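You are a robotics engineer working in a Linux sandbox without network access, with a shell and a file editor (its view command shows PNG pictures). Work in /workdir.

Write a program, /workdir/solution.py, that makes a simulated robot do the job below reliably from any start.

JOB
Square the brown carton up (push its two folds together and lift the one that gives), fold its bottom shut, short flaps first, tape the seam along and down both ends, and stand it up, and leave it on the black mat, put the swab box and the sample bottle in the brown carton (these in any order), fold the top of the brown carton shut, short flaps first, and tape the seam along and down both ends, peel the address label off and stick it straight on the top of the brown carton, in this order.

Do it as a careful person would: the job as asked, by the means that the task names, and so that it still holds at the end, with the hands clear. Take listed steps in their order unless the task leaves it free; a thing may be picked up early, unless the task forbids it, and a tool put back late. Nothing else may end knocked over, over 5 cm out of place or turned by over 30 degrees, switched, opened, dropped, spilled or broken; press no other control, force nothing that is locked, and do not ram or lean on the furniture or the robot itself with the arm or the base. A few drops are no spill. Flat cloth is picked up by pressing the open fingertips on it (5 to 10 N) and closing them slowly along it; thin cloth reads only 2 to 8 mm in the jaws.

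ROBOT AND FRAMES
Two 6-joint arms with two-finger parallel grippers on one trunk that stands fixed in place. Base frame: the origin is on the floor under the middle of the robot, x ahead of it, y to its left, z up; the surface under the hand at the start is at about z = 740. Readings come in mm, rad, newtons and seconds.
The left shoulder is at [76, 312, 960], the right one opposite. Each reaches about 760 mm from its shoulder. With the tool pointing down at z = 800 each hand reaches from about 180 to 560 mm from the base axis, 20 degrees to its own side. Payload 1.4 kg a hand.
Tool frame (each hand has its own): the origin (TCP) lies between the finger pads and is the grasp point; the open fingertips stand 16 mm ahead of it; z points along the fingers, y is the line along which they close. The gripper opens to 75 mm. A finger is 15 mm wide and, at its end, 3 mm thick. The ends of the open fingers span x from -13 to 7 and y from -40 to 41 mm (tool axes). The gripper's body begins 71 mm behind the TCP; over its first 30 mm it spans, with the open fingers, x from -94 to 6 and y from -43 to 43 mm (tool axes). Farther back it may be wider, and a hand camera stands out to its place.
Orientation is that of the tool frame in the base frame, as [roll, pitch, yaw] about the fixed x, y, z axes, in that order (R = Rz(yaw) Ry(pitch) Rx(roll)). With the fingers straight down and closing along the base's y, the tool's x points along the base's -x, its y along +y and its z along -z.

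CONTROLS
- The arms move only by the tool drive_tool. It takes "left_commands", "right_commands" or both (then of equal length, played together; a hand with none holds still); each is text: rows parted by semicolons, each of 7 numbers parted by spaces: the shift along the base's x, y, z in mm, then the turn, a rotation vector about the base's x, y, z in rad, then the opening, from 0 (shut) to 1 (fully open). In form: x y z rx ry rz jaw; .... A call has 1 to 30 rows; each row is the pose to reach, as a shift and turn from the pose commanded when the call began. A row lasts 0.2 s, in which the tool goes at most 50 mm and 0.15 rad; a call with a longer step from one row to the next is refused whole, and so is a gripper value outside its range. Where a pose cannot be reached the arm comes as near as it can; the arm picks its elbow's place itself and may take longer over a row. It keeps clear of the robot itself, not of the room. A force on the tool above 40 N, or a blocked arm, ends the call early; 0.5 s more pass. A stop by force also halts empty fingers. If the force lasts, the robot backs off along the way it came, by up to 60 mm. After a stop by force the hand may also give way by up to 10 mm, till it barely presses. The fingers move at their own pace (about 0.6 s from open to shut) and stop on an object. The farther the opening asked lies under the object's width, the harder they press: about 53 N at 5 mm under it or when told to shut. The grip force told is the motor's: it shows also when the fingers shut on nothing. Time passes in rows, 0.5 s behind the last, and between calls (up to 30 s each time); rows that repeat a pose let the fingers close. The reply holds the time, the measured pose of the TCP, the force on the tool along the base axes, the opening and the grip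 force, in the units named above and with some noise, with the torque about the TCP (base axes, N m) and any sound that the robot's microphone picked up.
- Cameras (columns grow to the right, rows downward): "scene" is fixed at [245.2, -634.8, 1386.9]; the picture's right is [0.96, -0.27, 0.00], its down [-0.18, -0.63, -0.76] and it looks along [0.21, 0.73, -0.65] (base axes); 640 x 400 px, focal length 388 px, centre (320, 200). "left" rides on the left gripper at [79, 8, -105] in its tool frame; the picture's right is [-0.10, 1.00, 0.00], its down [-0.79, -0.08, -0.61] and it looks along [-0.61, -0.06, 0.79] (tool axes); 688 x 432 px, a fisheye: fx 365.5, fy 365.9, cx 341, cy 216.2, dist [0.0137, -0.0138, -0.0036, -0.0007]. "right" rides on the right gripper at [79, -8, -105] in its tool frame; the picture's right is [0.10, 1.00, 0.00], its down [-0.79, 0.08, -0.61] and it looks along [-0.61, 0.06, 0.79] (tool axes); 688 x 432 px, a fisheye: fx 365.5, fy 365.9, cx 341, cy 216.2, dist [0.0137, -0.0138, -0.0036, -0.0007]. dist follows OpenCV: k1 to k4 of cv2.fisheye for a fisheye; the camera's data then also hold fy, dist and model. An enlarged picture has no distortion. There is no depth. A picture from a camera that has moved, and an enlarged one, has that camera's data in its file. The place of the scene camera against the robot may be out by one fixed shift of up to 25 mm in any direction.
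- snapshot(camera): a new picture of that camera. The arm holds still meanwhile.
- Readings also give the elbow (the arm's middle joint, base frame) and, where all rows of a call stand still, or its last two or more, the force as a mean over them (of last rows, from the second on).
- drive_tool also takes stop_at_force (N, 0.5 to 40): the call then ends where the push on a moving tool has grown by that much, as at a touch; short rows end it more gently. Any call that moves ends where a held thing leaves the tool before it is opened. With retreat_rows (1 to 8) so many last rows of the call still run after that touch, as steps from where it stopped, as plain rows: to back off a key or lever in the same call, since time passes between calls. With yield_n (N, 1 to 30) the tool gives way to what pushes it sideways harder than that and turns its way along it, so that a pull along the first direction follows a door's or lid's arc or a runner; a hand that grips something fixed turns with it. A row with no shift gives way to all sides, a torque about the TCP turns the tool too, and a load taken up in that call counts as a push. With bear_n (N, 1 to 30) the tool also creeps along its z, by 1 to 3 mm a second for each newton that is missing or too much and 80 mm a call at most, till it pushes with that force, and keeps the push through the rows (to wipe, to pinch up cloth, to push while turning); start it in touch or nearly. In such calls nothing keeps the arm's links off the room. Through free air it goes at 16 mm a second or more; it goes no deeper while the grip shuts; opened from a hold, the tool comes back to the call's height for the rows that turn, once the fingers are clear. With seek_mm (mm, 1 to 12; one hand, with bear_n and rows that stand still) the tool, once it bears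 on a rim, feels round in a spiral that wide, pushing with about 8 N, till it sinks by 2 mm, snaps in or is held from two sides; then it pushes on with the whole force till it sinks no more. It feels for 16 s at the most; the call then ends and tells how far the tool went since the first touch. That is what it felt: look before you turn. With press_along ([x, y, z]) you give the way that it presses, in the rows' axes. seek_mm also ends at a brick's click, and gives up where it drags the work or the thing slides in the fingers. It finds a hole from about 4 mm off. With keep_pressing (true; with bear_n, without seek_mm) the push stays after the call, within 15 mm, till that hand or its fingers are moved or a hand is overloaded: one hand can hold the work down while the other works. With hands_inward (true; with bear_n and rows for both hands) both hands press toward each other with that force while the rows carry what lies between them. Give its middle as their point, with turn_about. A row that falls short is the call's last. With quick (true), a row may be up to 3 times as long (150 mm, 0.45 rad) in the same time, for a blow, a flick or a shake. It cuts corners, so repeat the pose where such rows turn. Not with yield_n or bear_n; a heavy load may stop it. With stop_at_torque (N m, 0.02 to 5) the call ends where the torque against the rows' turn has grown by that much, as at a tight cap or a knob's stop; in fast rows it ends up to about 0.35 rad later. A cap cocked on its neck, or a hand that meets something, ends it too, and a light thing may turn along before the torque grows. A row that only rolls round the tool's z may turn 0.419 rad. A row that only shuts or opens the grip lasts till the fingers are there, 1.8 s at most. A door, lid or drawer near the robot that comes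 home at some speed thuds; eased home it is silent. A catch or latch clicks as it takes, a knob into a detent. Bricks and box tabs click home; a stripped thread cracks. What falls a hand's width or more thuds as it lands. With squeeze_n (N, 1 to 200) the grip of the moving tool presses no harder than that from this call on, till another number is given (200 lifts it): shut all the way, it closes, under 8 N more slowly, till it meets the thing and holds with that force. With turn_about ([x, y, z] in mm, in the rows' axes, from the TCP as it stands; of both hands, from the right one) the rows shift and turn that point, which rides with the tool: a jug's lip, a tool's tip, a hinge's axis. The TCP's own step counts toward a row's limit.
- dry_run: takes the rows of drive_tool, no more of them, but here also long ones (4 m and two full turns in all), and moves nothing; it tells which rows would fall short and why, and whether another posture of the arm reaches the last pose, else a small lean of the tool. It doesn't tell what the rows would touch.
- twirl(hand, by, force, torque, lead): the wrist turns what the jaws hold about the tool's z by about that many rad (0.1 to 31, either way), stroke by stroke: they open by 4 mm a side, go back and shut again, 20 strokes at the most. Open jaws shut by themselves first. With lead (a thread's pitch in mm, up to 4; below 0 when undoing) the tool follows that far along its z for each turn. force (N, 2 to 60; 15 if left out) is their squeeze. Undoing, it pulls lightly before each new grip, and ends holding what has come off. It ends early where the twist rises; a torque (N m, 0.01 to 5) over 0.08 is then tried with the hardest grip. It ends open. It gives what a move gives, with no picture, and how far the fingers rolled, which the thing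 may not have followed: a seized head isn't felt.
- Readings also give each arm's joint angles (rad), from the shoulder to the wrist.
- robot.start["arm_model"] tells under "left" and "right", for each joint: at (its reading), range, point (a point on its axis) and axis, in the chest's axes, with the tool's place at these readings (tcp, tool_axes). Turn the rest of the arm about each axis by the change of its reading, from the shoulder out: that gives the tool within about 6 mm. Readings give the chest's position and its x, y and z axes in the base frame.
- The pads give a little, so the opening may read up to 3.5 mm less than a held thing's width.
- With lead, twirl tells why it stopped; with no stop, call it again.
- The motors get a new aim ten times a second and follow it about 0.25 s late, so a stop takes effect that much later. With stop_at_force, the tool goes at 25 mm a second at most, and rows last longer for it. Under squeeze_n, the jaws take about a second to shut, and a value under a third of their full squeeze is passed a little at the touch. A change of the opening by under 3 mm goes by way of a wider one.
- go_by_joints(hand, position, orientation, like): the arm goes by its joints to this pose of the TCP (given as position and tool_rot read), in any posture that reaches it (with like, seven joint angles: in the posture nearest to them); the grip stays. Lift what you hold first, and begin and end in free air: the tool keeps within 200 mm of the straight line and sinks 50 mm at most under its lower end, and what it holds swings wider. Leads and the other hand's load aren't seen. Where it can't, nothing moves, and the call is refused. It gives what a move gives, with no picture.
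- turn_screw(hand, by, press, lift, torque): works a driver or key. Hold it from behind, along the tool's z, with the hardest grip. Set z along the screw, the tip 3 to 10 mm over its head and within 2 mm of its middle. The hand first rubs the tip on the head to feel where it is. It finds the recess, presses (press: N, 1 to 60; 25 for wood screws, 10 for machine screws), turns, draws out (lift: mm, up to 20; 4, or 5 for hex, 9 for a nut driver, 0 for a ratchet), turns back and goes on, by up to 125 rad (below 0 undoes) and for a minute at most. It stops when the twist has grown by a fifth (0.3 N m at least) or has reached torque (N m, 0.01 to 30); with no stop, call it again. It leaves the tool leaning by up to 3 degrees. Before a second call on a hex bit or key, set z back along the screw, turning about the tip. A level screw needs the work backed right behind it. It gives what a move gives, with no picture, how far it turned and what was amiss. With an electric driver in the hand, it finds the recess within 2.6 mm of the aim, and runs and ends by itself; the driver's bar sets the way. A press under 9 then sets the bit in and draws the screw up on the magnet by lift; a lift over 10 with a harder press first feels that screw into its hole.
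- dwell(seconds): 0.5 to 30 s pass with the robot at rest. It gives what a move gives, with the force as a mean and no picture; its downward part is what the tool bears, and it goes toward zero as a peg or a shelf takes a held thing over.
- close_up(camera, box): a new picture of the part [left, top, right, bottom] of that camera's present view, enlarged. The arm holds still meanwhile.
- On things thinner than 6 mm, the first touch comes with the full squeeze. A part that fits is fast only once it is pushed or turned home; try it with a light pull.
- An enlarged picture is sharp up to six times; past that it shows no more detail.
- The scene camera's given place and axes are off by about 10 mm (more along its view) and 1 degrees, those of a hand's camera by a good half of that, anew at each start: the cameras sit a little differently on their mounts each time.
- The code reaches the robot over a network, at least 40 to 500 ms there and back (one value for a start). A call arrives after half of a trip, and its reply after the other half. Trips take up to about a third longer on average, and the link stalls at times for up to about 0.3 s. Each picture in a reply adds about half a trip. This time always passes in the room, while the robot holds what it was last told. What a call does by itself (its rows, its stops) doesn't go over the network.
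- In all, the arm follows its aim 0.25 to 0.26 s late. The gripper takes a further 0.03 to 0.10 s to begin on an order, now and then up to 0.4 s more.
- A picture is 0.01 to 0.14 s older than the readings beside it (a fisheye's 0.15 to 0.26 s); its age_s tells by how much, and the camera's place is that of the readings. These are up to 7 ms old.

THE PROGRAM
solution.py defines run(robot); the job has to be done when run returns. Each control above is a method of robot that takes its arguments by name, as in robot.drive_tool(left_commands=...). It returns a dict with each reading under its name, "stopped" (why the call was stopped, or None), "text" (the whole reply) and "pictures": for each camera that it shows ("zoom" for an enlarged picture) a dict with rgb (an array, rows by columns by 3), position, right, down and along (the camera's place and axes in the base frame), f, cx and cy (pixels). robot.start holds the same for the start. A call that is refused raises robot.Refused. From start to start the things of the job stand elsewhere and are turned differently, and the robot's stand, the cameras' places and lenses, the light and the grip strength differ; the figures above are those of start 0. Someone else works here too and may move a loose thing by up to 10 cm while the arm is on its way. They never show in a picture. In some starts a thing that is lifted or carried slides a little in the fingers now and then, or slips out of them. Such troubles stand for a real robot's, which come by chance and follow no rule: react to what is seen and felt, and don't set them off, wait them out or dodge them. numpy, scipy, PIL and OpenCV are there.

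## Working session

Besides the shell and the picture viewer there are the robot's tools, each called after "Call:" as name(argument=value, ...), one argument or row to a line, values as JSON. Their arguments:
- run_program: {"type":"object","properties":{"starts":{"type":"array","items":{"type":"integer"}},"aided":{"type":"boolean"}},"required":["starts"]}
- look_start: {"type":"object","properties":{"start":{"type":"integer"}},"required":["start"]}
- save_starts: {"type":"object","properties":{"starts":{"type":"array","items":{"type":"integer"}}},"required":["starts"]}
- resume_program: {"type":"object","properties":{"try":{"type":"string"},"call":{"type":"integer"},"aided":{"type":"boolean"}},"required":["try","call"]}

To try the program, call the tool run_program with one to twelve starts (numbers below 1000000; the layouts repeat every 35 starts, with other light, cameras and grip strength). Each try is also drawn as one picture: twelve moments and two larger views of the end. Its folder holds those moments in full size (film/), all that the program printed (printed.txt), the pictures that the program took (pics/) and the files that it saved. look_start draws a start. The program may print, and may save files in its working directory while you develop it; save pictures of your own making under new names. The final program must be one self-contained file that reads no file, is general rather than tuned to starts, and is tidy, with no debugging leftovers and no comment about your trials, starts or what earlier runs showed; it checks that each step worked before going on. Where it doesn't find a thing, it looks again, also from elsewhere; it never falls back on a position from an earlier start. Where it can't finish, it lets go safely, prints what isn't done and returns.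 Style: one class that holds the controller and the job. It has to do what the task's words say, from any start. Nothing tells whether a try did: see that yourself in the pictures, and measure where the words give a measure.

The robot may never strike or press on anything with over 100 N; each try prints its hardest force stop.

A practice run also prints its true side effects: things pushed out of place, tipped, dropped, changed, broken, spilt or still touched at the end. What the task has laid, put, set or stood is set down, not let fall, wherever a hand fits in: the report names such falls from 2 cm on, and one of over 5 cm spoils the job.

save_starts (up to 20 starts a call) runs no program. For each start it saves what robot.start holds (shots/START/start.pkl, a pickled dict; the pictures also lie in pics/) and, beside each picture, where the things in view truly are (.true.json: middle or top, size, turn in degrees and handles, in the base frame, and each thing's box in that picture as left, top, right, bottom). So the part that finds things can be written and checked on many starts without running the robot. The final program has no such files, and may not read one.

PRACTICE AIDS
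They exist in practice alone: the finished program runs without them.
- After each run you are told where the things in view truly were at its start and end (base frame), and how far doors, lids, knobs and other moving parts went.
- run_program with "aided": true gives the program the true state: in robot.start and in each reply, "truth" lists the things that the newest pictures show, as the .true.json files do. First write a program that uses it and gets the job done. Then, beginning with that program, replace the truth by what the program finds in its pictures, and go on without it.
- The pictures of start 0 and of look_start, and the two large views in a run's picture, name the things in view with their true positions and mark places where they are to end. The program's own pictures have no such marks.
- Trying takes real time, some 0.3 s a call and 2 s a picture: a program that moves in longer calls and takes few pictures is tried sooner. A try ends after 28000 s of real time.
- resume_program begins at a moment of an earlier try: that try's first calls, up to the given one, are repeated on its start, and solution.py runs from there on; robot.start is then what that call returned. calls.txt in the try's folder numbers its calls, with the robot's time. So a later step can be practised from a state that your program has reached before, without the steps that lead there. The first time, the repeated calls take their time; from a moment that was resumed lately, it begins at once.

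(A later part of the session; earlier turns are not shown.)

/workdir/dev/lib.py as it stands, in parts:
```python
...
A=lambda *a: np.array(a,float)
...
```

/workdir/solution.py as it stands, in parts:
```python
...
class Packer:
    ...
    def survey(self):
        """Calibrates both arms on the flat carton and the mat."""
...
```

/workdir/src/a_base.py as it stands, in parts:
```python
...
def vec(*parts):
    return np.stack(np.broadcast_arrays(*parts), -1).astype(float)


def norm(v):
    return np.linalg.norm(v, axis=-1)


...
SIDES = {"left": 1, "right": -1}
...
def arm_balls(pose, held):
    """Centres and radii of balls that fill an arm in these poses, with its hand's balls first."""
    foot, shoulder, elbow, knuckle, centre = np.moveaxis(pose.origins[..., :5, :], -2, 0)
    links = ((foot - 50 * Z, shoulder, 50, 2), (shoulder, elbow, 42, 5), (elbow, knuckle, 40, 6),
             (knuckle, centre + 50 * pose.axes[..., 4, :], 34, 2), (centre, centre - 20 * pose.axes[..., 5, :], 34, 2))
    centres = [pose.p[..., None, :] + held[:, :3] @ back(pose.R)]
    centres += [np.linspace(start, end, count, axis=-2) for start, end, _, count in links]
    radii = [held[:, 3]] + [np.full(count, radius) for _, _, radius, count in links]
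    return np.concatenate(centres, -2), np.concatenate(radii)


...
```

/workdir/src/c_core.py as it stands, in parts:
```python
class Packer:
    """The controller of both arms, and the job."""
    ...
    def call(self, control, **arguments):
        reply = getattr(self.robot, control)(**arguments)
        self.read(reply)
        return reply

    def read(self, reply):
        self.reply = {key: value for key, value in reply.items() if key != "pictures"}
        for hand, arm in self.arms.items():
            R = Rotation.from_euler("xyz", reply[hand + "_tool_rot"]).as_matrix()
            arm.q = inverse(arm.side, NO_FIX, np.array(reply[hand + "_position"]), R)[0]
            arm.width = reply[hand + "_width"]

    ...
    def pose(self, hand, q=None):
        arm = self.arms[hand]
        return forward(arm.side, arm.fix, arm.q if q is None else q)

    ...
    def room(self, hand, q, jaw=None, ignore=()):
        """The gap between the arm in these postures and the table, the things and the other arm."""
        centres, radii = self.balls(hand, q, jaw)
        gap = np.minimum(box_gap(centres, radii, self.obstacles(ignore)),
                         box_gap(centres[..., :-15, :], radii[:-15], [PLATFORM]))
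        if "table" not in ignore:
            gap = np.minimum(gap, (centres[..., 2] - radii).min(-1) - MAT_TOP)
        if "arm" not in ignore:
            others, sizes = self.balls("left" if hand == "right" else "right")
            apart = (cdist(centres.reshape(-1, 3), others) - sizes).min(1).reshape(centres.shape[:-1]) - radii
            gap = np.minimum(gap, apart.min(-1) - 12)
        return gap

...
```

Call:
run_program(
  starts=[3],
  aided=true,
)

```text
start 3: the program ran to its end; ended at 0 s after 0 calls; force stops 0; side effects: none; picture: runs/052_start3/film.png
truly, at the start (base frame, mm): brown carton middle [380.0, 70.0, 744.0], turned -90.0 degrees; black mat top [385.0, 0.0, 742.0], turned -90.0 degrees; swab box middle [307.0, 259.0, 760.0], turned 50.0 degrees; brown carton inside top [335.0, 70.0, 815.0], turned -90.0 degrees; sample bottle middle [425.0, 329.0, 777.0], turned 29.0 degrees; address label middle [540.0, 275.0, 815.0], turned -90.0 degrees; brown carton back bottom flap middle [294.0, -70.0, 753.0], turned to 0.0 degrees (shut 90.0, open 0.0); brown carton front bottom flap middle [294.0, 70.0, 744.0], turned to 0.0 degrees (shut 90.0, open 0.0); brown carton right bottom flap middle [298.0, -100.0, 746.0], turned to -0.0 degrees (shut 90.0, open 0.0); brown carton left bottom flap middle [298.0, 100.0, 750.0], turned to 0.0 degrees (shut 90.0, open 0.0); brown carton back wall middle [380.0, -70.0, 753.0], turned to 178.0 degrees (shut 90.0, open 0.0); brown carton right wall middle [380.0, -100.0, 746.0], turned to 2.0 degrees (shut 90.0, open 0.0); brown carton left wall middle [380.0, 100.0, 750.0], turned to 2.0 degrees (shut 90.0, open 0.0); brown carton back top flap middle [466.0, -70.0, 753.0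], turned to 0.0 degrees (shut 90.0, open 0.0); brown carton left top flap middle [462.0, 100.0, 750.0], turned to 0.0 degrees (shut 90.0, open 0.0); brown carton right top flap middle [462.0, -100.0, 746.0], turned to -0.0 degrees (shut 90.0, open 0.0)
truly, at the end (base frame, mm): brown carton middle [380.0, 70.0, 744.0], turned -90.0 degrees; black mat top [385.0, 0.0, 742.0], turned -90.0 degrees; swab box middle [307.0, 259.0, 760.0], turned 50.0 degrees; brown carton inside top [335.0, 70.0, 815.0], turned -90.0 degrees; sample bottle middle [425.0, 329.0, 777.0], turned 29.0 degrees; address label middle [540.0, 275.0, 815.0], turned -90.0 degrees; brown carton back bottom flap middle [294.0, -70.0, 753.0], turned to 0.0 degrees (shut 90.0, open 0.0); brown carton front bottom flap middle [294.0, 70.0, 744.0], turned to 0.0 degrees (shut 90.0, open 0.0); brown carton right bottom flap middle [298.0, -100.0, 746.0], turned to -0.0 degrees (shut 90.0, open 0.0); brown carton left bottom flap middle [298.0, 100.0, 750.0], turned to 0.0 degrees (shut 90.0, open 0.0); brown carton back wall middle [380.0, -70.0, 753.0], turned to 178.0 degrees (shut 90.0, open 0.0); brown carton right wall middle [380.0, -100.0, 746.0], turned to 2.0 degrees (shut 90.0, open 0.0); brown carton left wall middle [380.0, 100.0, 750.0], turned to 2.0 degrees (shut 90.0, open 0.0); brown carton back top flap middle [466.0, -70.0, 753.0], turned to 0.0 degrees (shut 90.0, open 0.0); brown carton left top flap middle [462.0, 100.0, 750.0], turned to 0.0 degrees (shut 90.0, open 0.0); brown carton right top flap middle [462.0, -100.0, 746.0], turned to -0.0 degrees (shut 90.0, open 0.0)
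truly, parts that move: brown carton back bottom flap turns from 90 (shut) to 0 (open) degrees: 0 at the start, 0 to 0 on the way, 0 at the end; brown carton front bottom flap turns from 90 (shut) to 0 (open) degrees: 0 at the start, 0 to 0 on the way, 0 at the end; brown carton right bottom flap turns from 90 (shut) to 0 (open) degrees: -0 at the start, -0 to -0 on the way, -0 at the end; brown carton left bottom flap turns from 90 (shut) to 0 (open) degrees: 0 at the start, 0 to 0 on the way, 0 at the end; brown carton back wall turns from 90 (shut) to 0 (open) degrees: 178 at the start, 178 to 178 on the way, 178 at the end; brown carton right wall turns from 90 (shut) to 0 (open) degrees: 2 at the start, 2 to 2 on the way, 2 at the end; brown carton left wall turns from 90 (shut) to 0 (open) degrees: 2 at the start, 2 to 2 on the way, 2 at the end; brown carton back top flap turns from 90 (shut) to 0 (open) degrees: 0 at the start, 0 to 0 on the way, 0 at the end
```

```bash
cd /workdir; cat > logs <<'E'
#!/bin/bash
# logs of the newest run's starts
N0=$(ls -d /workdir/runs/* | sort -V | tail -1 | sed 's/.*\///; s/_.*//'); N0=${R:-$N0}
for d in $(ls -d /workdir/runs/${N0}_* | sort -V); do echo "== ${d##*/}"; cat $d/log.txt | grep -E "${G:-.}" | cut -c1-${W:-220} | tail -${N:-60}; done
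E
chmod +x logs; ./logs
```

```text
== 052_start3
Traceback (most recent call last):
  File "solution.py", line 919, in run
    self.survey()
    ~~~~~~~~~~~^^
  File "solution.py", line 825, in survey
    self.park("left" if hand == "right" else "right")
    ~~~~~~~~~^^^^^^^^^^^^^^^^^^^^^^^^^^^^^^^^^^^^^^^^
  File "solution.py", line 603, in park
    self.travel(hand, vec(12 * SIDES[hand], -22, 112, 62, 0, 0))
    ~~~~~~~~~~~^^^^^^^^^^^^^^^^^^^^^^^^^^^^^^^^^^^^^^^^^^^^^^^^^
  File "solution.py", line 595, in travel
    raise RuntimeError("the %s hand finds no free way" % hand)
RuntimeError: the left hand finds no free way
calls 0 cpu 0 time 0.0
```

```bash
cd /workdir; python3 - <<'E'
import re
s=open('src/a_base.py').read()
s=s.replace("""    links = ((foot - 50 * Z, shoulder, 50, 2), (shoulder, elbow, 42, 5), (elbow, knuckle, 40, 6),
             (knuckle, centre + 50 * pose.axes[..., 4, :], 34, 2), (centre, centre - 20 * pose.axes[..., 5, :], 34, 2))
""","""    links = ((centre, centre - 20 * pose.axes[..., 5, :], 34, 2), (knuckle, centre + 50 * pose.axes[..., 4, :], 34, 2),
             (elbow, knuckle, 40, 6), (shoulder, elbow, 42, 5), (foot - 50 * Z, shoulder, 50, 2))
""").replace("in these poses, with its hand's balls first.","in these poses, from the hand to the foot.")
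open('src/a_base.py','w').write(s)
s=open('src/c_core.py').read()
s=s.replace("centres[..., :-15, :], radii[:-15]","centres[..., :-2, :], radii[:-2]").replace("vec(12 * SIDES[hand], -22, 112, 62, 0, 0)","vec(10 * SIDES[hand], -22, 118, 74, 0, 0)")
open('src/c_core.py','w').write(s)
E
cat > dev/mock.py <<'E'
"""kinematic stand-in for the robot: perfect moves, start picture for every snapshot"""
import sys,pickle; sys.path.insert(0,'/workdir')
import numpy as np
from scipy.spatial.transform import Rotation as Rot
class Mock:
    def __init__(s,n):
        s.start=pickle.load(open('/workdir/shots/%d/start.pkl'%n,'rb')); s.r=dict(s.start); s.t=0
    def drive_tool(s,**k):
        for h in('left','right'):
            if h+'_commands' in k:
                rows=np.array([[float(x) for x in r.split()] for r in k[h+'_commands'].split(';')]); assert len(rows)<=30
                a=np.vstack([np.zeros(7),rows]); assert np.linalg.norm(np.diff(a[:,:3],axis=0),axis=1).max()<=50
                R=Rot.from_rotvec(a[:,3:6]); assert (R[1:]*R[:-1].inv()).magnitude().max()<=.15
                s.r[h+'_position']=list(np.array(s.r[h+'_position'])+rows[-1,:3])
                s.r[h+'_tool_rot']=list((R[-1]*Rot.from_euler('xyz',s.r[h+'_tool_rot'])).as_euler('xyz')); s.r[h+'_width']=75*rows[-1,6]; n=len(rows)
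        s.t+=n*.2+.7; s.r['time']=s.t; s.r['text']=''; return dict(s.r)
    def snapshot(s,camera): return dict(s.r,text='')
    def dwell(s,seconds): return dict(s.r,text='')
E
./build; python3 - <<'E'
import sys,pickle; sys.path.insert(0,'/workdir/dev')
from mock import *
from solution import *
P=Packer(Mock(4)); P.n=0; P.T={}
h='left'; q=vec(10,-22,118,74,0,0); p=P.pose(h,q); print(p.p,p.R[:,2].round(2).tolist(),P.room(h,q))
try: P.survey()
except Exception: traceback.print_exc()
print(P.n,P.reply['time'],time.process_time())
E
```

```text
930 solution.py
[226.9 329.4 994.3] [0.17, 0.03, -0.98] 50.0
16 20.4 1.936964799Traceback (most recent call last):
  File "<stdin>", line 6, in <module>
  File "/workdir/solution.py", line 827, in survey
    view = self.peer(hand, at(self.places["flat"], 750 * Z), (330, 450), (45, 88), 25, ["things"])
  File "/workdir/solution.py", line 764, in peer
    raise RuntimeError("the %s camera finds no free view" % hand)
RuntimeError: the right camera finds no free view
```

Call:
run_program(
  starts=[3],
  aided=true,
)

```text
start 3: the program crashed; ended at 5 s after 3 calls; force stops 0; side effects: none; picture: runs/053_start3/film.png
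truly, at the start (base frame, mm): brown carton middle [380.0, 70.0, 744.0], turned -90.0 degrees; black mat top [385.0, 0.0, 742.0], turned -90.0 degrees; swab box middle [307.0, 259.0, 760.0], turned 50.0 degrees; brown carton inside top [335.0, 70.0, 815.0], turned -90.0 degrees; sample bottle middle [425.0, 329.0, 777.0], turned 29.0 degrees; address label middle [540.0, 275.0, 815.0], turned -90.0 degrees; brown carton back bottom flap middle [294.0, -70.0, 753.0], turned to 0.0 degrees (shut 90.0, open 0.0); brown carton front bottom flap middle [294.0, 70.0, 744.0], turned to 0.0 degrees (shut 90.0, open 0.0); brown carton right bottom flap middle [298.0, -100.0, 746.0], turned to -0.0 degrees (shut 90.0, open 0.0); brown carton left bottom flap middle [298.0, 100.0, 750.0], turned to 0.0 degrees (shut 90.0, open 0.0); brown carton back wall middle [380.0, -70.0, 753.0], turned to 178.0 degrees (shut 90.0, open 0.0); brown carton right wall middle [380.0, -100.0, 746.0], turned to 2.0 degrees (shut 90.0, open 0.0); brown carton left wall middle [380.0, 100.0, 750.0], turned to 2.0 degrees (shut 90.0, open 0.0); brown carton back top flap middle [466.0, -70.0, 753.0], turned to 0.0 degrees (shut 90.0, open 0.0); brown carton left top flap middle [462.0, 100.0, 750.0], turned to 0.0 degrees (shut 90.0, open 0.0); brown carton right top flap middle [462.0, -100.0, 746.0], turned to -0.0 degrees (shut 90.0, open 0.0)
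truly, at the end (base frame, mm): brown carton middle [380.0, 70.0, 744.0], turned -90.0 degrees; black mat top [385.0, 0.0, 742.0], turned -90.0 degrees; swab box middle [307.0, 259.0, 760.0], turned 50.0 degrees; brown carton inside top [335.0, 70.0, 815.0], turned -90.0 degrees; sample bottle middle [425.0, 329.0, 777.0], turned 29.0 degrees; address label middle [540.0, 275.0, 815.0], turned -90.0 degrees; brown carton back bottom flap middle [294.0, -70.0, 753.0], turned to 0.0 degrees (shut 90.0, open 0.0); brown carton back wall middle [380.0, -70.0, 753.0], turned to 178.0 degrees (shut 90.0, open 0.0); brown carton right bottom flap middle [298.0, -100.0, 746.0], turned to -0.0 degrees (shut 90.0, open 0.0); brown carton right wall middle [380.0, -100.0, 746.0], turned to 2.0 degrees (shut 90.0, open 0.0); brown carton front bottom flap middle [294.0, 70.0, 744.0], turned to 0.0 degrees (shut 90.0, open 0.0); brown carton left bottom flap middle [298.0, 100.0, 750.0], turned to 0.0 degrees (shut 90.0, open 0.0); brown carton back top flap middle [466.0, -70.0, 753.0], turned to 0.0 degrees (shut 90.0, open 0.0); brown carton left wall middle [380.0, 100.0, 750.0], turned to 2.0 degrees (shut 90.0, open 0.0); brown carton right top flap middle [462.0, -100.0, 746.0], turned to -0.0 degrees (shut 90.0, open 0.0); brown carton front top flap middle [466.0, 70.0, 744.0], turned to 0.0 degrees (shut 90.0, open 0.0)
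truly, parts that move: brown carton back bottom flap turns from 90 (shut) to 0 (open) degrees: 0 at the start, 0 to 0 on the way, 0 at the end; brown carton front bottom flap turns from 90 (shut) to 0 (open) degrees: 0 at the start, 0 to 0 on the way, 0 at the end; brown carton right bottom flap turns from 90 (shut) to 0 (open) degrees: -0 at the start, -0 to -0 on the way, -0 at the end; brown carton left bottom flap turns from 90 (shut) to 0 (open) degrees: 0 at the start, 0 to 0 on the way, 0 at the end; brown carton back wall turns from 90 (shut) to 0 (open) degrees: 178 at the start, 178 to 178 on the way, 178 at the end; brown carton right wall turns from 90 (shut) to 0 (open) degrees: 2 at the start, 2 to 2 on the way, 2 at the end; brown carton left wall turns from 90 (shut) to 0 (open) degrees: 2 at the start, 2 to 2 on the way, 2 at the end; brown carton back top flap turns from 90 (shut) to 0 (open) degrees: 0 at the start, 0 to 0 on the way, 0 at the end
Traceback (most recent call last):
  File "solution.py", line 930, in run
    print('calls', self.n, 'cpu %.0f' % (time.process_time() - t0), 'time', self.reply['time'])
                                                                            ~~~~~~~~~~^^^^^^^^
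KeyError: 'time'
```

```bash
cd /workdir; ./logs; cp runs/053_start3/survey.jpg view/a.jpg
```

```text
== 053_start3
   REFUSED 3 snapshot 'left_tool_rot'
Traceback (most recent call last):
  File "solution.py", line 919, in run
    self.survey()
    ~~~~~~~~~~~^^
  File "solution.py", line 827, in survey
    view = self.peer(hand, at(self.places["flat"], 750 * Z), (330, 450), (45, 88), 25, ["things"])
  File "solution.py", line 766, in peer
    return self.snap(hand)
           ~~~~~~~~~^^^^^^
  File "solution.py", line 732, in snap
    return self.develop(hand, self.call("snapshot", camera=hand)["pictures"][hand])
                              ~~~~~~~~~^^^^^^^^^^^^^^^^^^^^^^^^^
  File "solution.py", line 875, in _dcall
    try: r = _call(self, control, **a)
             ~~~~~^^^^^^^^^^^^^^^^^^^^
  File "solution.py", line 399, in call
    self.read(reply)
    ~~~~~~~~~^^^^^^^
  File "solution.py", line 405, in read
    R = Rotation.from_euler("xyz", reply[hand + "_tool_rot"]).as_matrix()
                                   ~~~~~^^^^^^^^^^^^^^^^^^^^
KeyError: 'left_tool_rot'cp: cannot stat 'runs/053_start3/survey.jpg': No such file or directory
```

View /workdir/view/a.jpg

```text
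The path /workdir/view/a.jpg does not exist. Please provide a valid path.
```

```bash
cd /workdir; python3 - <<'E'
s=open('src/c_core.py').read()
s=s.replace("""        reply = getattr(self.robot, control)(**arguments)
        self.read(reply)
""","""        reply = getattr(self.robot, control)(**arguments)
        if "left_tool_rot" in reply:
            self.read(reply)
""")
open('src/c_core.py','w').write(s)
import pickle,sys; sys.path.insert(0,'dev')
from lib import *
D=pickle.load(open('runs/050_start4/cal.pkl','rb'))
for e in D['data'][:5]+D['data'][16:18]:
    p,R=e['pose']; print((A(*e['pic']['position'])-p)@R,(A(*e['pic']['along'])@R*100))
E
./build
```

```text
[  80.2    6.7 -105.8] [-60.9  -6.   79.1]
[  79.7    9.5 -105.5] [-60.9  -6.1  79.1]
[  80.2    6.7 -105.8] [-60.9  -5.9  79.1]
[  80.2    7.  -105.5] [-60.9  -5.9  79.1]
[  80.9    7.  -105.2] [-60.9  -5.9  79.1]
[  77.9   -8.8 -104.8] [-60.8   5.9  79.1]
[  78.1   -8.8 -104.6] [-60.9   5.9  79.1]
931 solution.py
```

Call:
run_program(
  starts=[3],
  aided=true,
)

```text
start 3: the program ran to its end; ended at 36 s after 19 calls; force stops 0; side effects: none; picture: runs/054_start3/film.png
truly, at the start (base frame, mm): brown carton middle [380.0, 70.0, 744.0], turned -90.0 degrees; black mat top [385.0, 0.0, 742.0], turned -90.0 degrees; swab box middle [307.0, 259.0, 760.0], turned 50.0 degrees; brown carton inside top [335.0, 70.0, 815.0], turned -90.0 degrees; sample bottle middle [425.0, 329.0, 777.0], turned 29.0 degrees; address label middle [540.0, 275.0, 815.0], turned -90.0 degrees; brown carton back bottom flap middle [294.0, -70.0, 753.0], turned to 0.0 degrees (shut 90.0, open 0.0); brown carton front bottom flap middle [294.0, 70.0, 744.0], turned to 0.0 degrees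 (shut 90.0, open 0.0); brown carton right bottom flap middle [298.0, -100.0, 746.0], turned to -0.0 degrees (shut 90.0, open 0.0); brown carton left bottom flap middle [298.0, 100.0, 750.0], turned to 0.0 degrees (shut 90.0, open 0.0); brown carton back wall middle [380.0, -70.0, 753.0], turned to 178.0 degrees (shut 90.0, open 0.0); brown carton right wall middle [380.0, -100.0, 746.0], turned to 2.0 degrees (shut 90.0, open 0.0); brown carton left wall middle [380.0, 100.0, 750.0], turned to 2.0 degrees (shut 90.0, open 0.0); brown carton back top flap middle [466.0, -70.0, 753.0], turned to 0.0 degrees (shut 90.0, open 0.0); brown carton left top flap middle [462.0, 100.0, 750.0], turned to 0.0 degrees (shut 90.0, open 0.0); brown carton right top flap middle [462.0, -100.0, 746.0], turned to -0.0 degrees (shut 90.0, open 0.0)
truly, at the end (base frame, mm): black mat top [385.0, 0.0, 742.0], turned -90.0 degrees; swab box middle [307.0, 259.0, 760.0], turned 50.0 degrees; brown carton inside top [335.0, 70.0, 815.0], turned -90.0 degrees; sample bottle middle [425.0, 329.0, 777.0], turned 29.0 degrees; address label middle [540.0, 275.0, 815.0], turned -90.0 degrees; brown carton back bottom flap middle [294.0, -70.0, 753.0], turned to 0.0 degrees (shut 90.0, open 0.0); brown carton back wall middle [380.0, -70.0, 753.0], turned to 178.0 degrees (shut 90.0, open 0.0); brown carton right bottom flap middle [298.0, -100.0, 746.0], turned to -0.0 degrees (shut 90.0, open 0.0); brown carton front bottom flap middle [294.0, 70.0, 744.0], turned to 0.0 degrees (shut 90.0, open 0.0); brown carton left bottom flap middle [298.0, 100.0, 750.0], turned to 0.0 degrees (shut 90.0, open 0.0); brown carton right wall middle [380.0, -100.0, 746.0], turned to 2.0 degrees (shut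 90.0, open 0.0); brown carton left wall middle [380.0, 100.0, 750.0], turned to 2.0 degrees (shut 90.0, open 0.0); brown carton back top flap middle [466.0, -70.0, 753.0], turned to 0.0 degrees (shut 90.0, open 0.0); brown carton right top flap middle [462.0, -100.0, 746.0], turned to -0.0 degrees (shut 90.0, open 0.0); brown carton front top flap middle [466.0, 70.0, 744.0], turned to 0.0 degrees (shut 90.0, open 0.0); brown carton left top flap middle [462.0, 100.0, 750.0], turned to 0.0 degrees (shut 90.0, open 0.0)
truly, parts that move: brown carton back bottom flap turns from 90 (shut) to 0 (open) degrees: 0 at the start, 0 to 0 on the way, 0 at the end; brown carton front bottom flap turns from 90 (shut) to 0 (open) degrees: 0 at the start, 0 to 0 on the way, 0 at the end; brown carton right bottom flap turns from 90 (shut) to 0 (open) degrees: -0 at the start, -0 to -0 on the way, -0 at the end; brown carton left bottom flap turns from 90 (shut) to 0 (open) degrees: 0 at the start, 0 to 0 on the way, 0 at the end; brown carton back wall turns from 90 (shut) to 0 (open) degrees: 178 at the start, 178 to 178 on the way, 178 at the end; brown carton right wall turns from 90 (shut) to 0 (open) degrees: 2 at the start, 2 to 2 on the way, 2 at the end; brown carton left wall turns from 90 (shut) to 0 (open) degrees: 2 at the start, 2 to 2 on the way, 2 at the end; brown carton back top flap turns from 90 (shut) to 0 (open) degrees: 0 at the start, 0 to 0 on the way, 0 at the end
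```

```bash
cd /workdir; ./logs; cp runs/054_start3/survey.jpg view/a.jpg
```

```text
== 054_start3
mat [394.9  -2.1  -0. ] [385.0, 0.0, 742.0] flat err [-0.1 -1.5  0.3] 8 8
left [-0.4  1.  -1.2 -1.3  1.2 -1.7 -0.2  0.4  1.2  0.3 -0.6 -0.1 -2.5  0.5 -1.4  0.3  0.1  0.5] [ 1.4 -5.9  1.5 -7.4]
right [-0.2  0.4 -1.2 -0.8 -1.2 -0.8  0.2 -0.4  0.5 -0.3 -0.  -0.   1.   2.   5.8 -0.  -0.7 -0.8] [-10.8   3.3  -4.9   6.3]
gun [2.3 1.2 1.9] [0.84, 0.19]
box [0.1 1.4 0.2] [0.77, 0.19]
bottle [  0.7   3.7 -29. ] [0.85, 0.04]
calls 19 cpu 4 time 35.5
```

View /workdir/view/a.jpg

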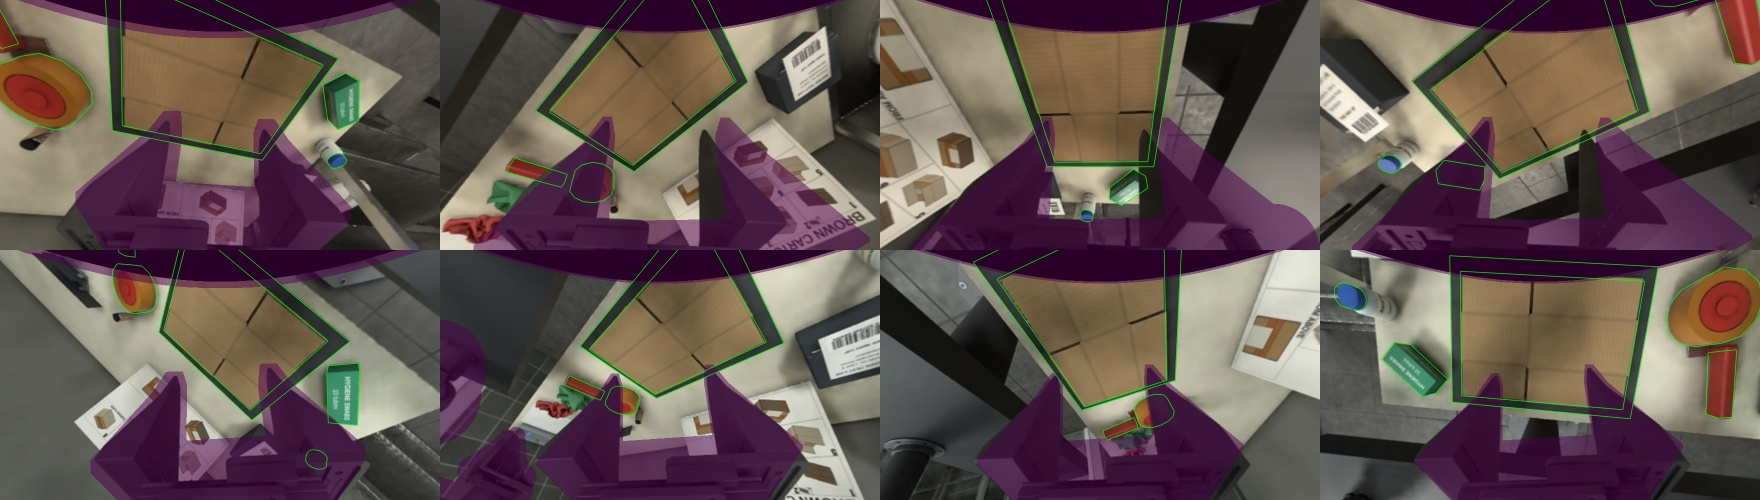

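```bash
cd /workdir; for r in 013 014; do cat runs/${r}_start3/log.txt | sed -E 's/ (BBF|FBF|LBF|RBF|BTF|FTF|LTF|RTF)[=~]-?[0-9]+//g' | cut -c1-190; done; cat runs/046_start3/log.txt | cut -c1-170 | head -22; cat runs/051_start26/log.txt | cut -c1-170
```

```text
4 [3] l[379.5 170.5 746.7] F[ 0.4  3.4 -1. ] r[ 380.6 -167.5  747.5] F[-1.5 -3.3  1.4]  carton ([379.0, 72.0, 744.0], -90.0, 0, '') BW=178 LW=2 RW=2
12 [4] l[379.1 169.2 748.1] F[ 0.9 10.1 -0.1] r[ 380.3 -165.3  747.3] F[ 0.2 -9.3 -0.2]  carton ([379.0, 72.0, 744.0], -90.0, 0, '') BW=178 LW=2 RW=2
12 [5] l[378.4 167.6 766.6] F[ 0.8  9.1 -1.2] r[ 380.4 -166.7  746.8] F[  0.3 -10.3  -1.2]  carton ([379.0, 71.0, 757.0], -90.0, 4, '') BW=178 LW=2 RW=2
20 [6] l[376.8 165.3 769.2] F[ 1.5 15.9  1.1] r[ 379.7 -166.   746.8] F[  2.1 -14.8  -1.5]  carton ([378.0, 70.0, 758.0], -89.0, 4, '') BW=178 LW=2 RW=2
28 [7] l[376.  162.8 771.2] F[ 1.  23.1  1.2] r[ 380.9 -164.   747.3] F[  1.6 -22.9  -1.5]  carton ([378.0, 69.0, 755.0], -89.0, 7, '') BW=172 LW=7 RW=7
28 [8] l[376.5 158.8 794.9] F[-0.1 25.2  3.6] r[ 380.6 -163.8  746.9] F[ -0.7 -23.9  -0.9]  carton ([378.0, 68.0, 767.0], -89.0, 14, '') BW=165 LW=14 RW=14
10 [9] l[377.2 160.2 800.5] F[ 1.2  8.  -0.7] r[ 379.3 -168.9  746.2] F[ 1.1 -7.8 -1.5]  carton ([377.0, 66.0, 771.0], -90.0, 15, '') BW=163 LW=16 RW=16
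 [10] l[379.5 166.9 780.9] F[-1.   6.4  1.2] r[ 381.  -168.   768.6] F[-0.1 -6.6 -2.1]  carton ([381.0, 69.0, 766.0], -90.0, 7, '') BW=166 LW=13 RW=13
 [11] l[380.2 166.3 746.7] F[0.  6.9 1.1] r[ 381.7 -166.   792.9] F[ 2.3 -6.2 -1. ]  carton ([381.0, 68.0, 750.0], -90.0, 3, '') BW=167 LW=13 RW=13
30 [12] l[379.6 168.6 745.6] F[1.  4.3 1.7] r[ 380.2 -163.3  805.4] F[ 0.3 -4.7 -0.4]  carton ([380.0, 69.0, 754.0], -90.0, 6, '') BW=168 LW=11 RW=11
40 [13] l[379.4 170.1 745.2] F[1.9 5.4 0.5] r[ 377.7 -157.8  823. ] F[-0.5 -7.5 -0.3]  carton ([379.0, 71.0, 759.0], -90.0, 9, '') BW=168 LW=11 RW=11
50 [14] l[378.7 173.5 744.5] F[-1.2  6.6  4.4] r[ 375.4 -147.8  837.4] F[-0.5 -8.9  1.5]  carton ([378.0, 75.0, 759.0], -91.0, 9, '') BW=162 LW=17 RW=17
60 [15] l[378.9 173.4 744.1] F[-0.9  4.8  0.7] r[ 379.7 -115.7  854.3] F[-0.9 -7.4  2.3]  carton ([380.0, 73.0, 744.0], -90.0, 0, '') BW=129 LW=50 RW=50
70 [16] l[379.1 173.9 743.7] F[-1.1  5.4  0.7] r[379.  -96.2 867. ] F[-0.8 -8.2  8.9]  carton ([380.0, 73.0, 744.0], -90.0, 0, '') BW=119 LW=60 RW=60
80 [17] l[379.3 174.3 743.5] F[-1.5  4.7 -0.2] r[378.6 -71.1 877.4] F[ 2.3 -7.7 16. ]  carton ([380.0, 73.0, 744.0], -90.0, 0, '') BW=108 LW=71 RW=71
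90 [18] l[379.2 174.6 743.3] F[-1.8  6.8  1.1] r[378.8 -35.1 884.4] F[-1.9 -5.4 17.1]  carton ([380.0, 73.0, 744.0], -90.0, 0, '') BW=92 LW=87 RW=87
SAVED sq90 call 19
80 [20] l[379.5 175.1 743.3] F[-1.7  2.2  2.6] r[378.5 -67.3 878.7] F[-0.1 -5.7 17.1]  carton ([380.0, 73.0, 744.0], -90.0, 0, '') BW=106 LW=74 RW=74
70 [21] l[379.4 175.2 743.2] F[0.9 2.4 2. ] r[378.2 -98.5 865.8] F[ 5.  -4.5  9.1]  carton ([380.0, 73.0, 744.0], -90.0, 0, '') BW=120 LW=59 RW=59
60 [22] l[379.4 175.1 743.2] F[1.9 2.4 2. ] r[ 378.4 -116.9  853. ] F[ 2.8 -2.   3. ]  carton ([379.0, 74.0, 744.0], -90.0, 0, '') BW=130 LW=50 RW=50
50 [23] l[379.4 175.  743.2] F[0.4 2.3 2.1] r[ 378.8 -130.8  839.9] F[2.2 0.2 1.1]  carton ([379.0, 74.0, 744.0], -90.0, 0, '') BW=137 LW=42 RW=42
40 [24] l[379.8 172.6 743.7] F[ 1.4  1.5 -0.4] r[ 380.4 -145.4  826.1] F[-0.8  0.6  0.8]  carton ([380.0, 72.0, 744.0], -90.0, 0, '') BW=144 LW=35 RW=35
 [25] l[379.7 172.4 743.7] F[0.5 1.  0.6] r[ 380.2 -145.5  825.9] F[0.2 0.5 0.1]  carton ([380.0, 72.0, 744.0], -90.0, 0, '') BW=144 LW=35 RW=35
SAVED held call 26
 [21] l[379.8 301.  926.3] F[-1.8  0.3 -1.5] r[379.3 -23.1 884.4] F[ 0.6 -2.  13. ]  carton ([380.0, 72.0, 744.0], -90.0, 0, '') BW=86 LW=93 RW=93
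95 [22] l[380.  300.9 926.3] F[ 1.3  0.2 -0.5] r[379.6 -14.7 885.4] F[-1.1 -2.1  6.2]  carton ([380.0, 72.0, 744.0], -90.0, 0, '') BW=83 LW=96 RW=96
105 [23] l[380.1 300.9 926.4] F[ 1.1 -0.2 -0.6] r[379.9  11.4 880.7] F[-1.8 -1.3  5.7]  carton ([380.0, 72.0, 744.0], -90.0, 0, '') BW=72 LW=107 RW=107
115 [24] l[380.1 300.9 926.5] F[-0.4 -0.2 -0.7] r[380.1  35.6 871.4] F[-1.6 -1.8  3.1]  carton ([380.0, 72.0, 744.0], -90.0, 0, '') BW=61 LW=118 RW=118
125 [25] l[380.1 300.9 926.5] F[-0.1 -0.9 -0.7] r[380.4  55.5 858.6] F[-2.1 -2.8  1.9]  carton ([380.0, 72.0, 744.0], -90.0, 0, '') BW=51 LW=128 RW=128
135 [26] l[380.2 300.9 926.6] F[-0.4 -0.5 -1. ] r[379.3  65.6 847.5] F[-1.5 -6.3 11.6]  carton ([380.0, 69.0, 744.0], -90.0, 0, '') BW=45 LW=135 RW=135
SAVED over call 27
125 [28] l[380.2 300.9 926.6] F[-0.3  0.4 -0.2] r[380.7  54.8 858. ] F[3.  0.8 1. ]  carton ([380.0, 69.0, 744.0], -90.0, 0, '') BW=49 LW=130 RW=130
115 [29] l[380.2 301.  926.7] F[ 0.1 -0.7 -1.2] r[381.6  34.1 870.9] F[1.6 2.2 0.9]  carton ([380.0, 69.0, 744.0], -90.0, 0, '') BW=60 LW=120 RW=120
105 [30] l[380.2 301.  926.7] F[ 0.6 -0.5 -0.3] r[381.4  12.8 879.6] F[1.3 2.5 1.5]  carton ([380.0, 69.0, 744.0], -90.0, 0, '') BW=69 LW=110 RW=110
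95 [31] l[380.3 301.  926.7] F[ 0.1 -0.8  0.8] r[381.4  -9.8 884.8] F[2.  2.2 3.5]  carton ([380.0, 69.0, 744.0], -90.0, 0, '') BW=78 LW=101 RW=101
 [32] l[380.3 301.  926.8] F[-0.6 -0.8 -0.9] r[381.3 -20.8 886.7] F[0.8 1.4 1. ]  carton ([380.0, 69.0, 744.0], -90.0, 0, '') BW=83 LW=96 RW=96
 [33] l[380.3 301.  926.8] F[ 0.3 -0.8  0. ] r[380.8 -33.1 889.6] F[2.1 1.6 0.5]  carton ([380.0, 69.0, 744.0], -90.0, 0, '') BW=89 LW=90 RW=90
 [34] l[380.3 301.  926.8] F[ 0.9 -1.  -0.3] r[381.8 -53.9 895.5] F[2.1 1.7 0.3]  carton ([380.0, 69.0, 744.0], -90.0, 0, '') BW=94 LW=85 RW=85
 [35] l[380.3 301.  926.8] F[ 0.9 -0.5 -0.5] r[383.1 -94.2 908. ] F[2.2 0.2 0.4]  carton ([380.0, 69.0, 744.0], -90.0, 0, '') BW=94 LW=85 RW=85
 [36] l[380.3 301.1 927.1] F[-0.2 -0.4  0. ] r[383.  -94.3 908.1] F[ 1.7  1.1 -0.2]  carton ([380.0, 69.0, 744.0], -90.0, 0, '') BW=94 LW=85 RW=85
 [37] l[380.2 301.3 927.2] F[ 0.6 -0.1 -0.6] r[382.9 -94.4 908.4] F[0.6 0.1 0.8]  carton ([380.0, 69.0, 744.0], -90.0, 0, '') BW=94 LW=85 RW=85
SAVED held call 38
pinch 171 [367.   56.8 858. ] [ 369.  -149.1  864.8] [-2.   6.2  0.1] [-0.5 -7.3 -0.3] [339.0, -47.0, 864.0] -89.0 90 True
0.3 172 [381.6  64.5 886.7] [ 383.7 -142.5  894.6] [-2.3  5.1 -1.1] [-1.5 -4.7 -0.2] [355.0, -39.0, 898.0] -90.0 105 True
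0.7 173 [400.6  73.6 916.7] [ 404.5 -133.8  922.7] [-1.3  5.4 -0.7] [-0.8 -4.   1.4] [397.0, -29.0, 947.0] -89.0 175 True
1 174 [417.2  80.4 917.1] [ 421.  -126.7  922.9] [ 2.9  4.4 -0.8] [-3.7 -5.3 -1.3] [411.0, -23.0, 942.0] -89.0 170 True
1 175 [417.7  80.8 875.9] [ 421.1 -126.1  882.7] [-0.7  4.1  0.6] [-1.9 -4.9 -0.9] [413.0, -22.0, 902.0] -89.0 174 True
down 176 [416.6  80.2 853.1] [ 420.5 -125.8  858.8] [-3.  5.  1.] [ 0.  -5.4  0.8] [415.0, -23.0, 887.0] -88.0 180 True
off 177 [418.4 102.8 852.7] [ 419.6 -148.5  860.2] [ 2.9 -1.1 -0.4] [ 2.1  0.1 -0.9] [415.0, -23.0, 887.0] -88.0 180 True
pinch 180 [375.6  76.3 814.7] [ 375.3 -129.1  820.6] [-0.3  5.1  2. ] [ 0.6 -6.1 -1.8] [415.0, -24.0, 888.0] -88.0 180 True
0.3 181 [379.6  84.5 843. ] [ 383.6 -122.2  851.7] [-1.   4.2 -1.6] [-0.5 -3.4 -0.7] [441.0, -15.0, 897.0] -88.0 160 True
0.7 182 [389.2  93.1 872.8] [ 392.5 -113.6  881.8] [-2.6  4.8 -1.3] [-2.3 -4.3 -0.4] [461.0, -9.0, 851.0] -89.0 101 True
1 183 [398.1 100.1 872.9] [ 400.3 -106.7  880.2] [-2.3  4.8 -1. ] [-2.4 -5.4 -0.4] [446.0, -4.0, 813.0] -90.0 70 True
1 184 [398.  100.3 853.7] [ 401.6 -106.5  861. ] [ 0.1  4.3 -0.3] [-0.1 -4.4 -0.1] [452.0, -3.0, 799.0] -89.0 76 True
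down 185 [397.6 100.1 830.2] [ 400.9 -106.6  835.6] [-0.3  4.5  2.2] [-1.1 -4.7  1.9] [464.0, -1.0, 794.0] -89.0 90 True
off 186 [398.  122.9 829.8] [ 400.6 -128.7  837.2] [-0.6 -0.4 -1. ] [ 0.9 -0.3  0.7] [464.0, -1.0, 794.0] -89.0 90 True
brown carton inside None None
brown carton back wall [320.0, -6.0, 795.0] [324.0, -106.0, 795.0]
brown carton right wall [394.0, -105.0, 795.0] [464.0, -101.0, 794.0]
brown carton left wall [390.0, 98.0, 795.0] [320.0, 94.0, 795.0]
brown carton back top flap [321.0, -6.0, 882.0] [320.0, -6.0, 846.0]
brown carton left top flap [391.0, 98.0, 877.0] [390.0, 98.0, 842.0]
brown carton right top flap [394.0, -105.0, 877.0] [394.0, -105.0, 842.0]
brown carton front top flap [461.0, -1.0, 881.0] [464.0, -1.0, 845.0]
6 (array([405.9, -24.3,   0. ]), 26.0) [347.8  59.9 752.5] [ 462.2 -106.8  755.2] [-1.1  2.1  6.5] [-1.3 -0.2 10. ]
   (array([366.7, -43.1,   0. ]), -5.0) [363.9  63.7 752.4] [ 367.  -135.7  755.6] [-5.1  2.4 10.7] [ 5.9 -0.2  6.3]
   (array([365.5, -44.5,   0. ]), -7.0)
12 (array([365.5, -44.5,   0. ]), -7.0) [307.6  38.9 751.2] [ 422.7 -128.1  753.9] [-2.1 -1.8  6.1] [ 0.8 -0.2 17.9]
   (array([368.6, -40.1,   0. ]), -36.0) [358.2  63.  751.1] [ 371.4 -136.6  755.3] [-5.2  1.2 13.1] [ 5.4 -0.1  9.5]
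   (array([364.8, -42.9,   0. ]), -41.0)
3 (array([364.8, -42.9,   0. ]), -41.0) [329.3  51.4 751.8] [ 398.3 -136.9  755.4] [-0.3 -0.4  3.4] [-0.6 -0.6  9.7]
   (array([371.6, -43.4,   0. ]), -65.0) [376.2  59.4 752.2] [ 358.5 -137.   755.8] [-0.6 -0.5  3.4] [ 3.7 -0.8  6.5]
   (array([369.2, -44.9,   0. ]), -68.0)
```

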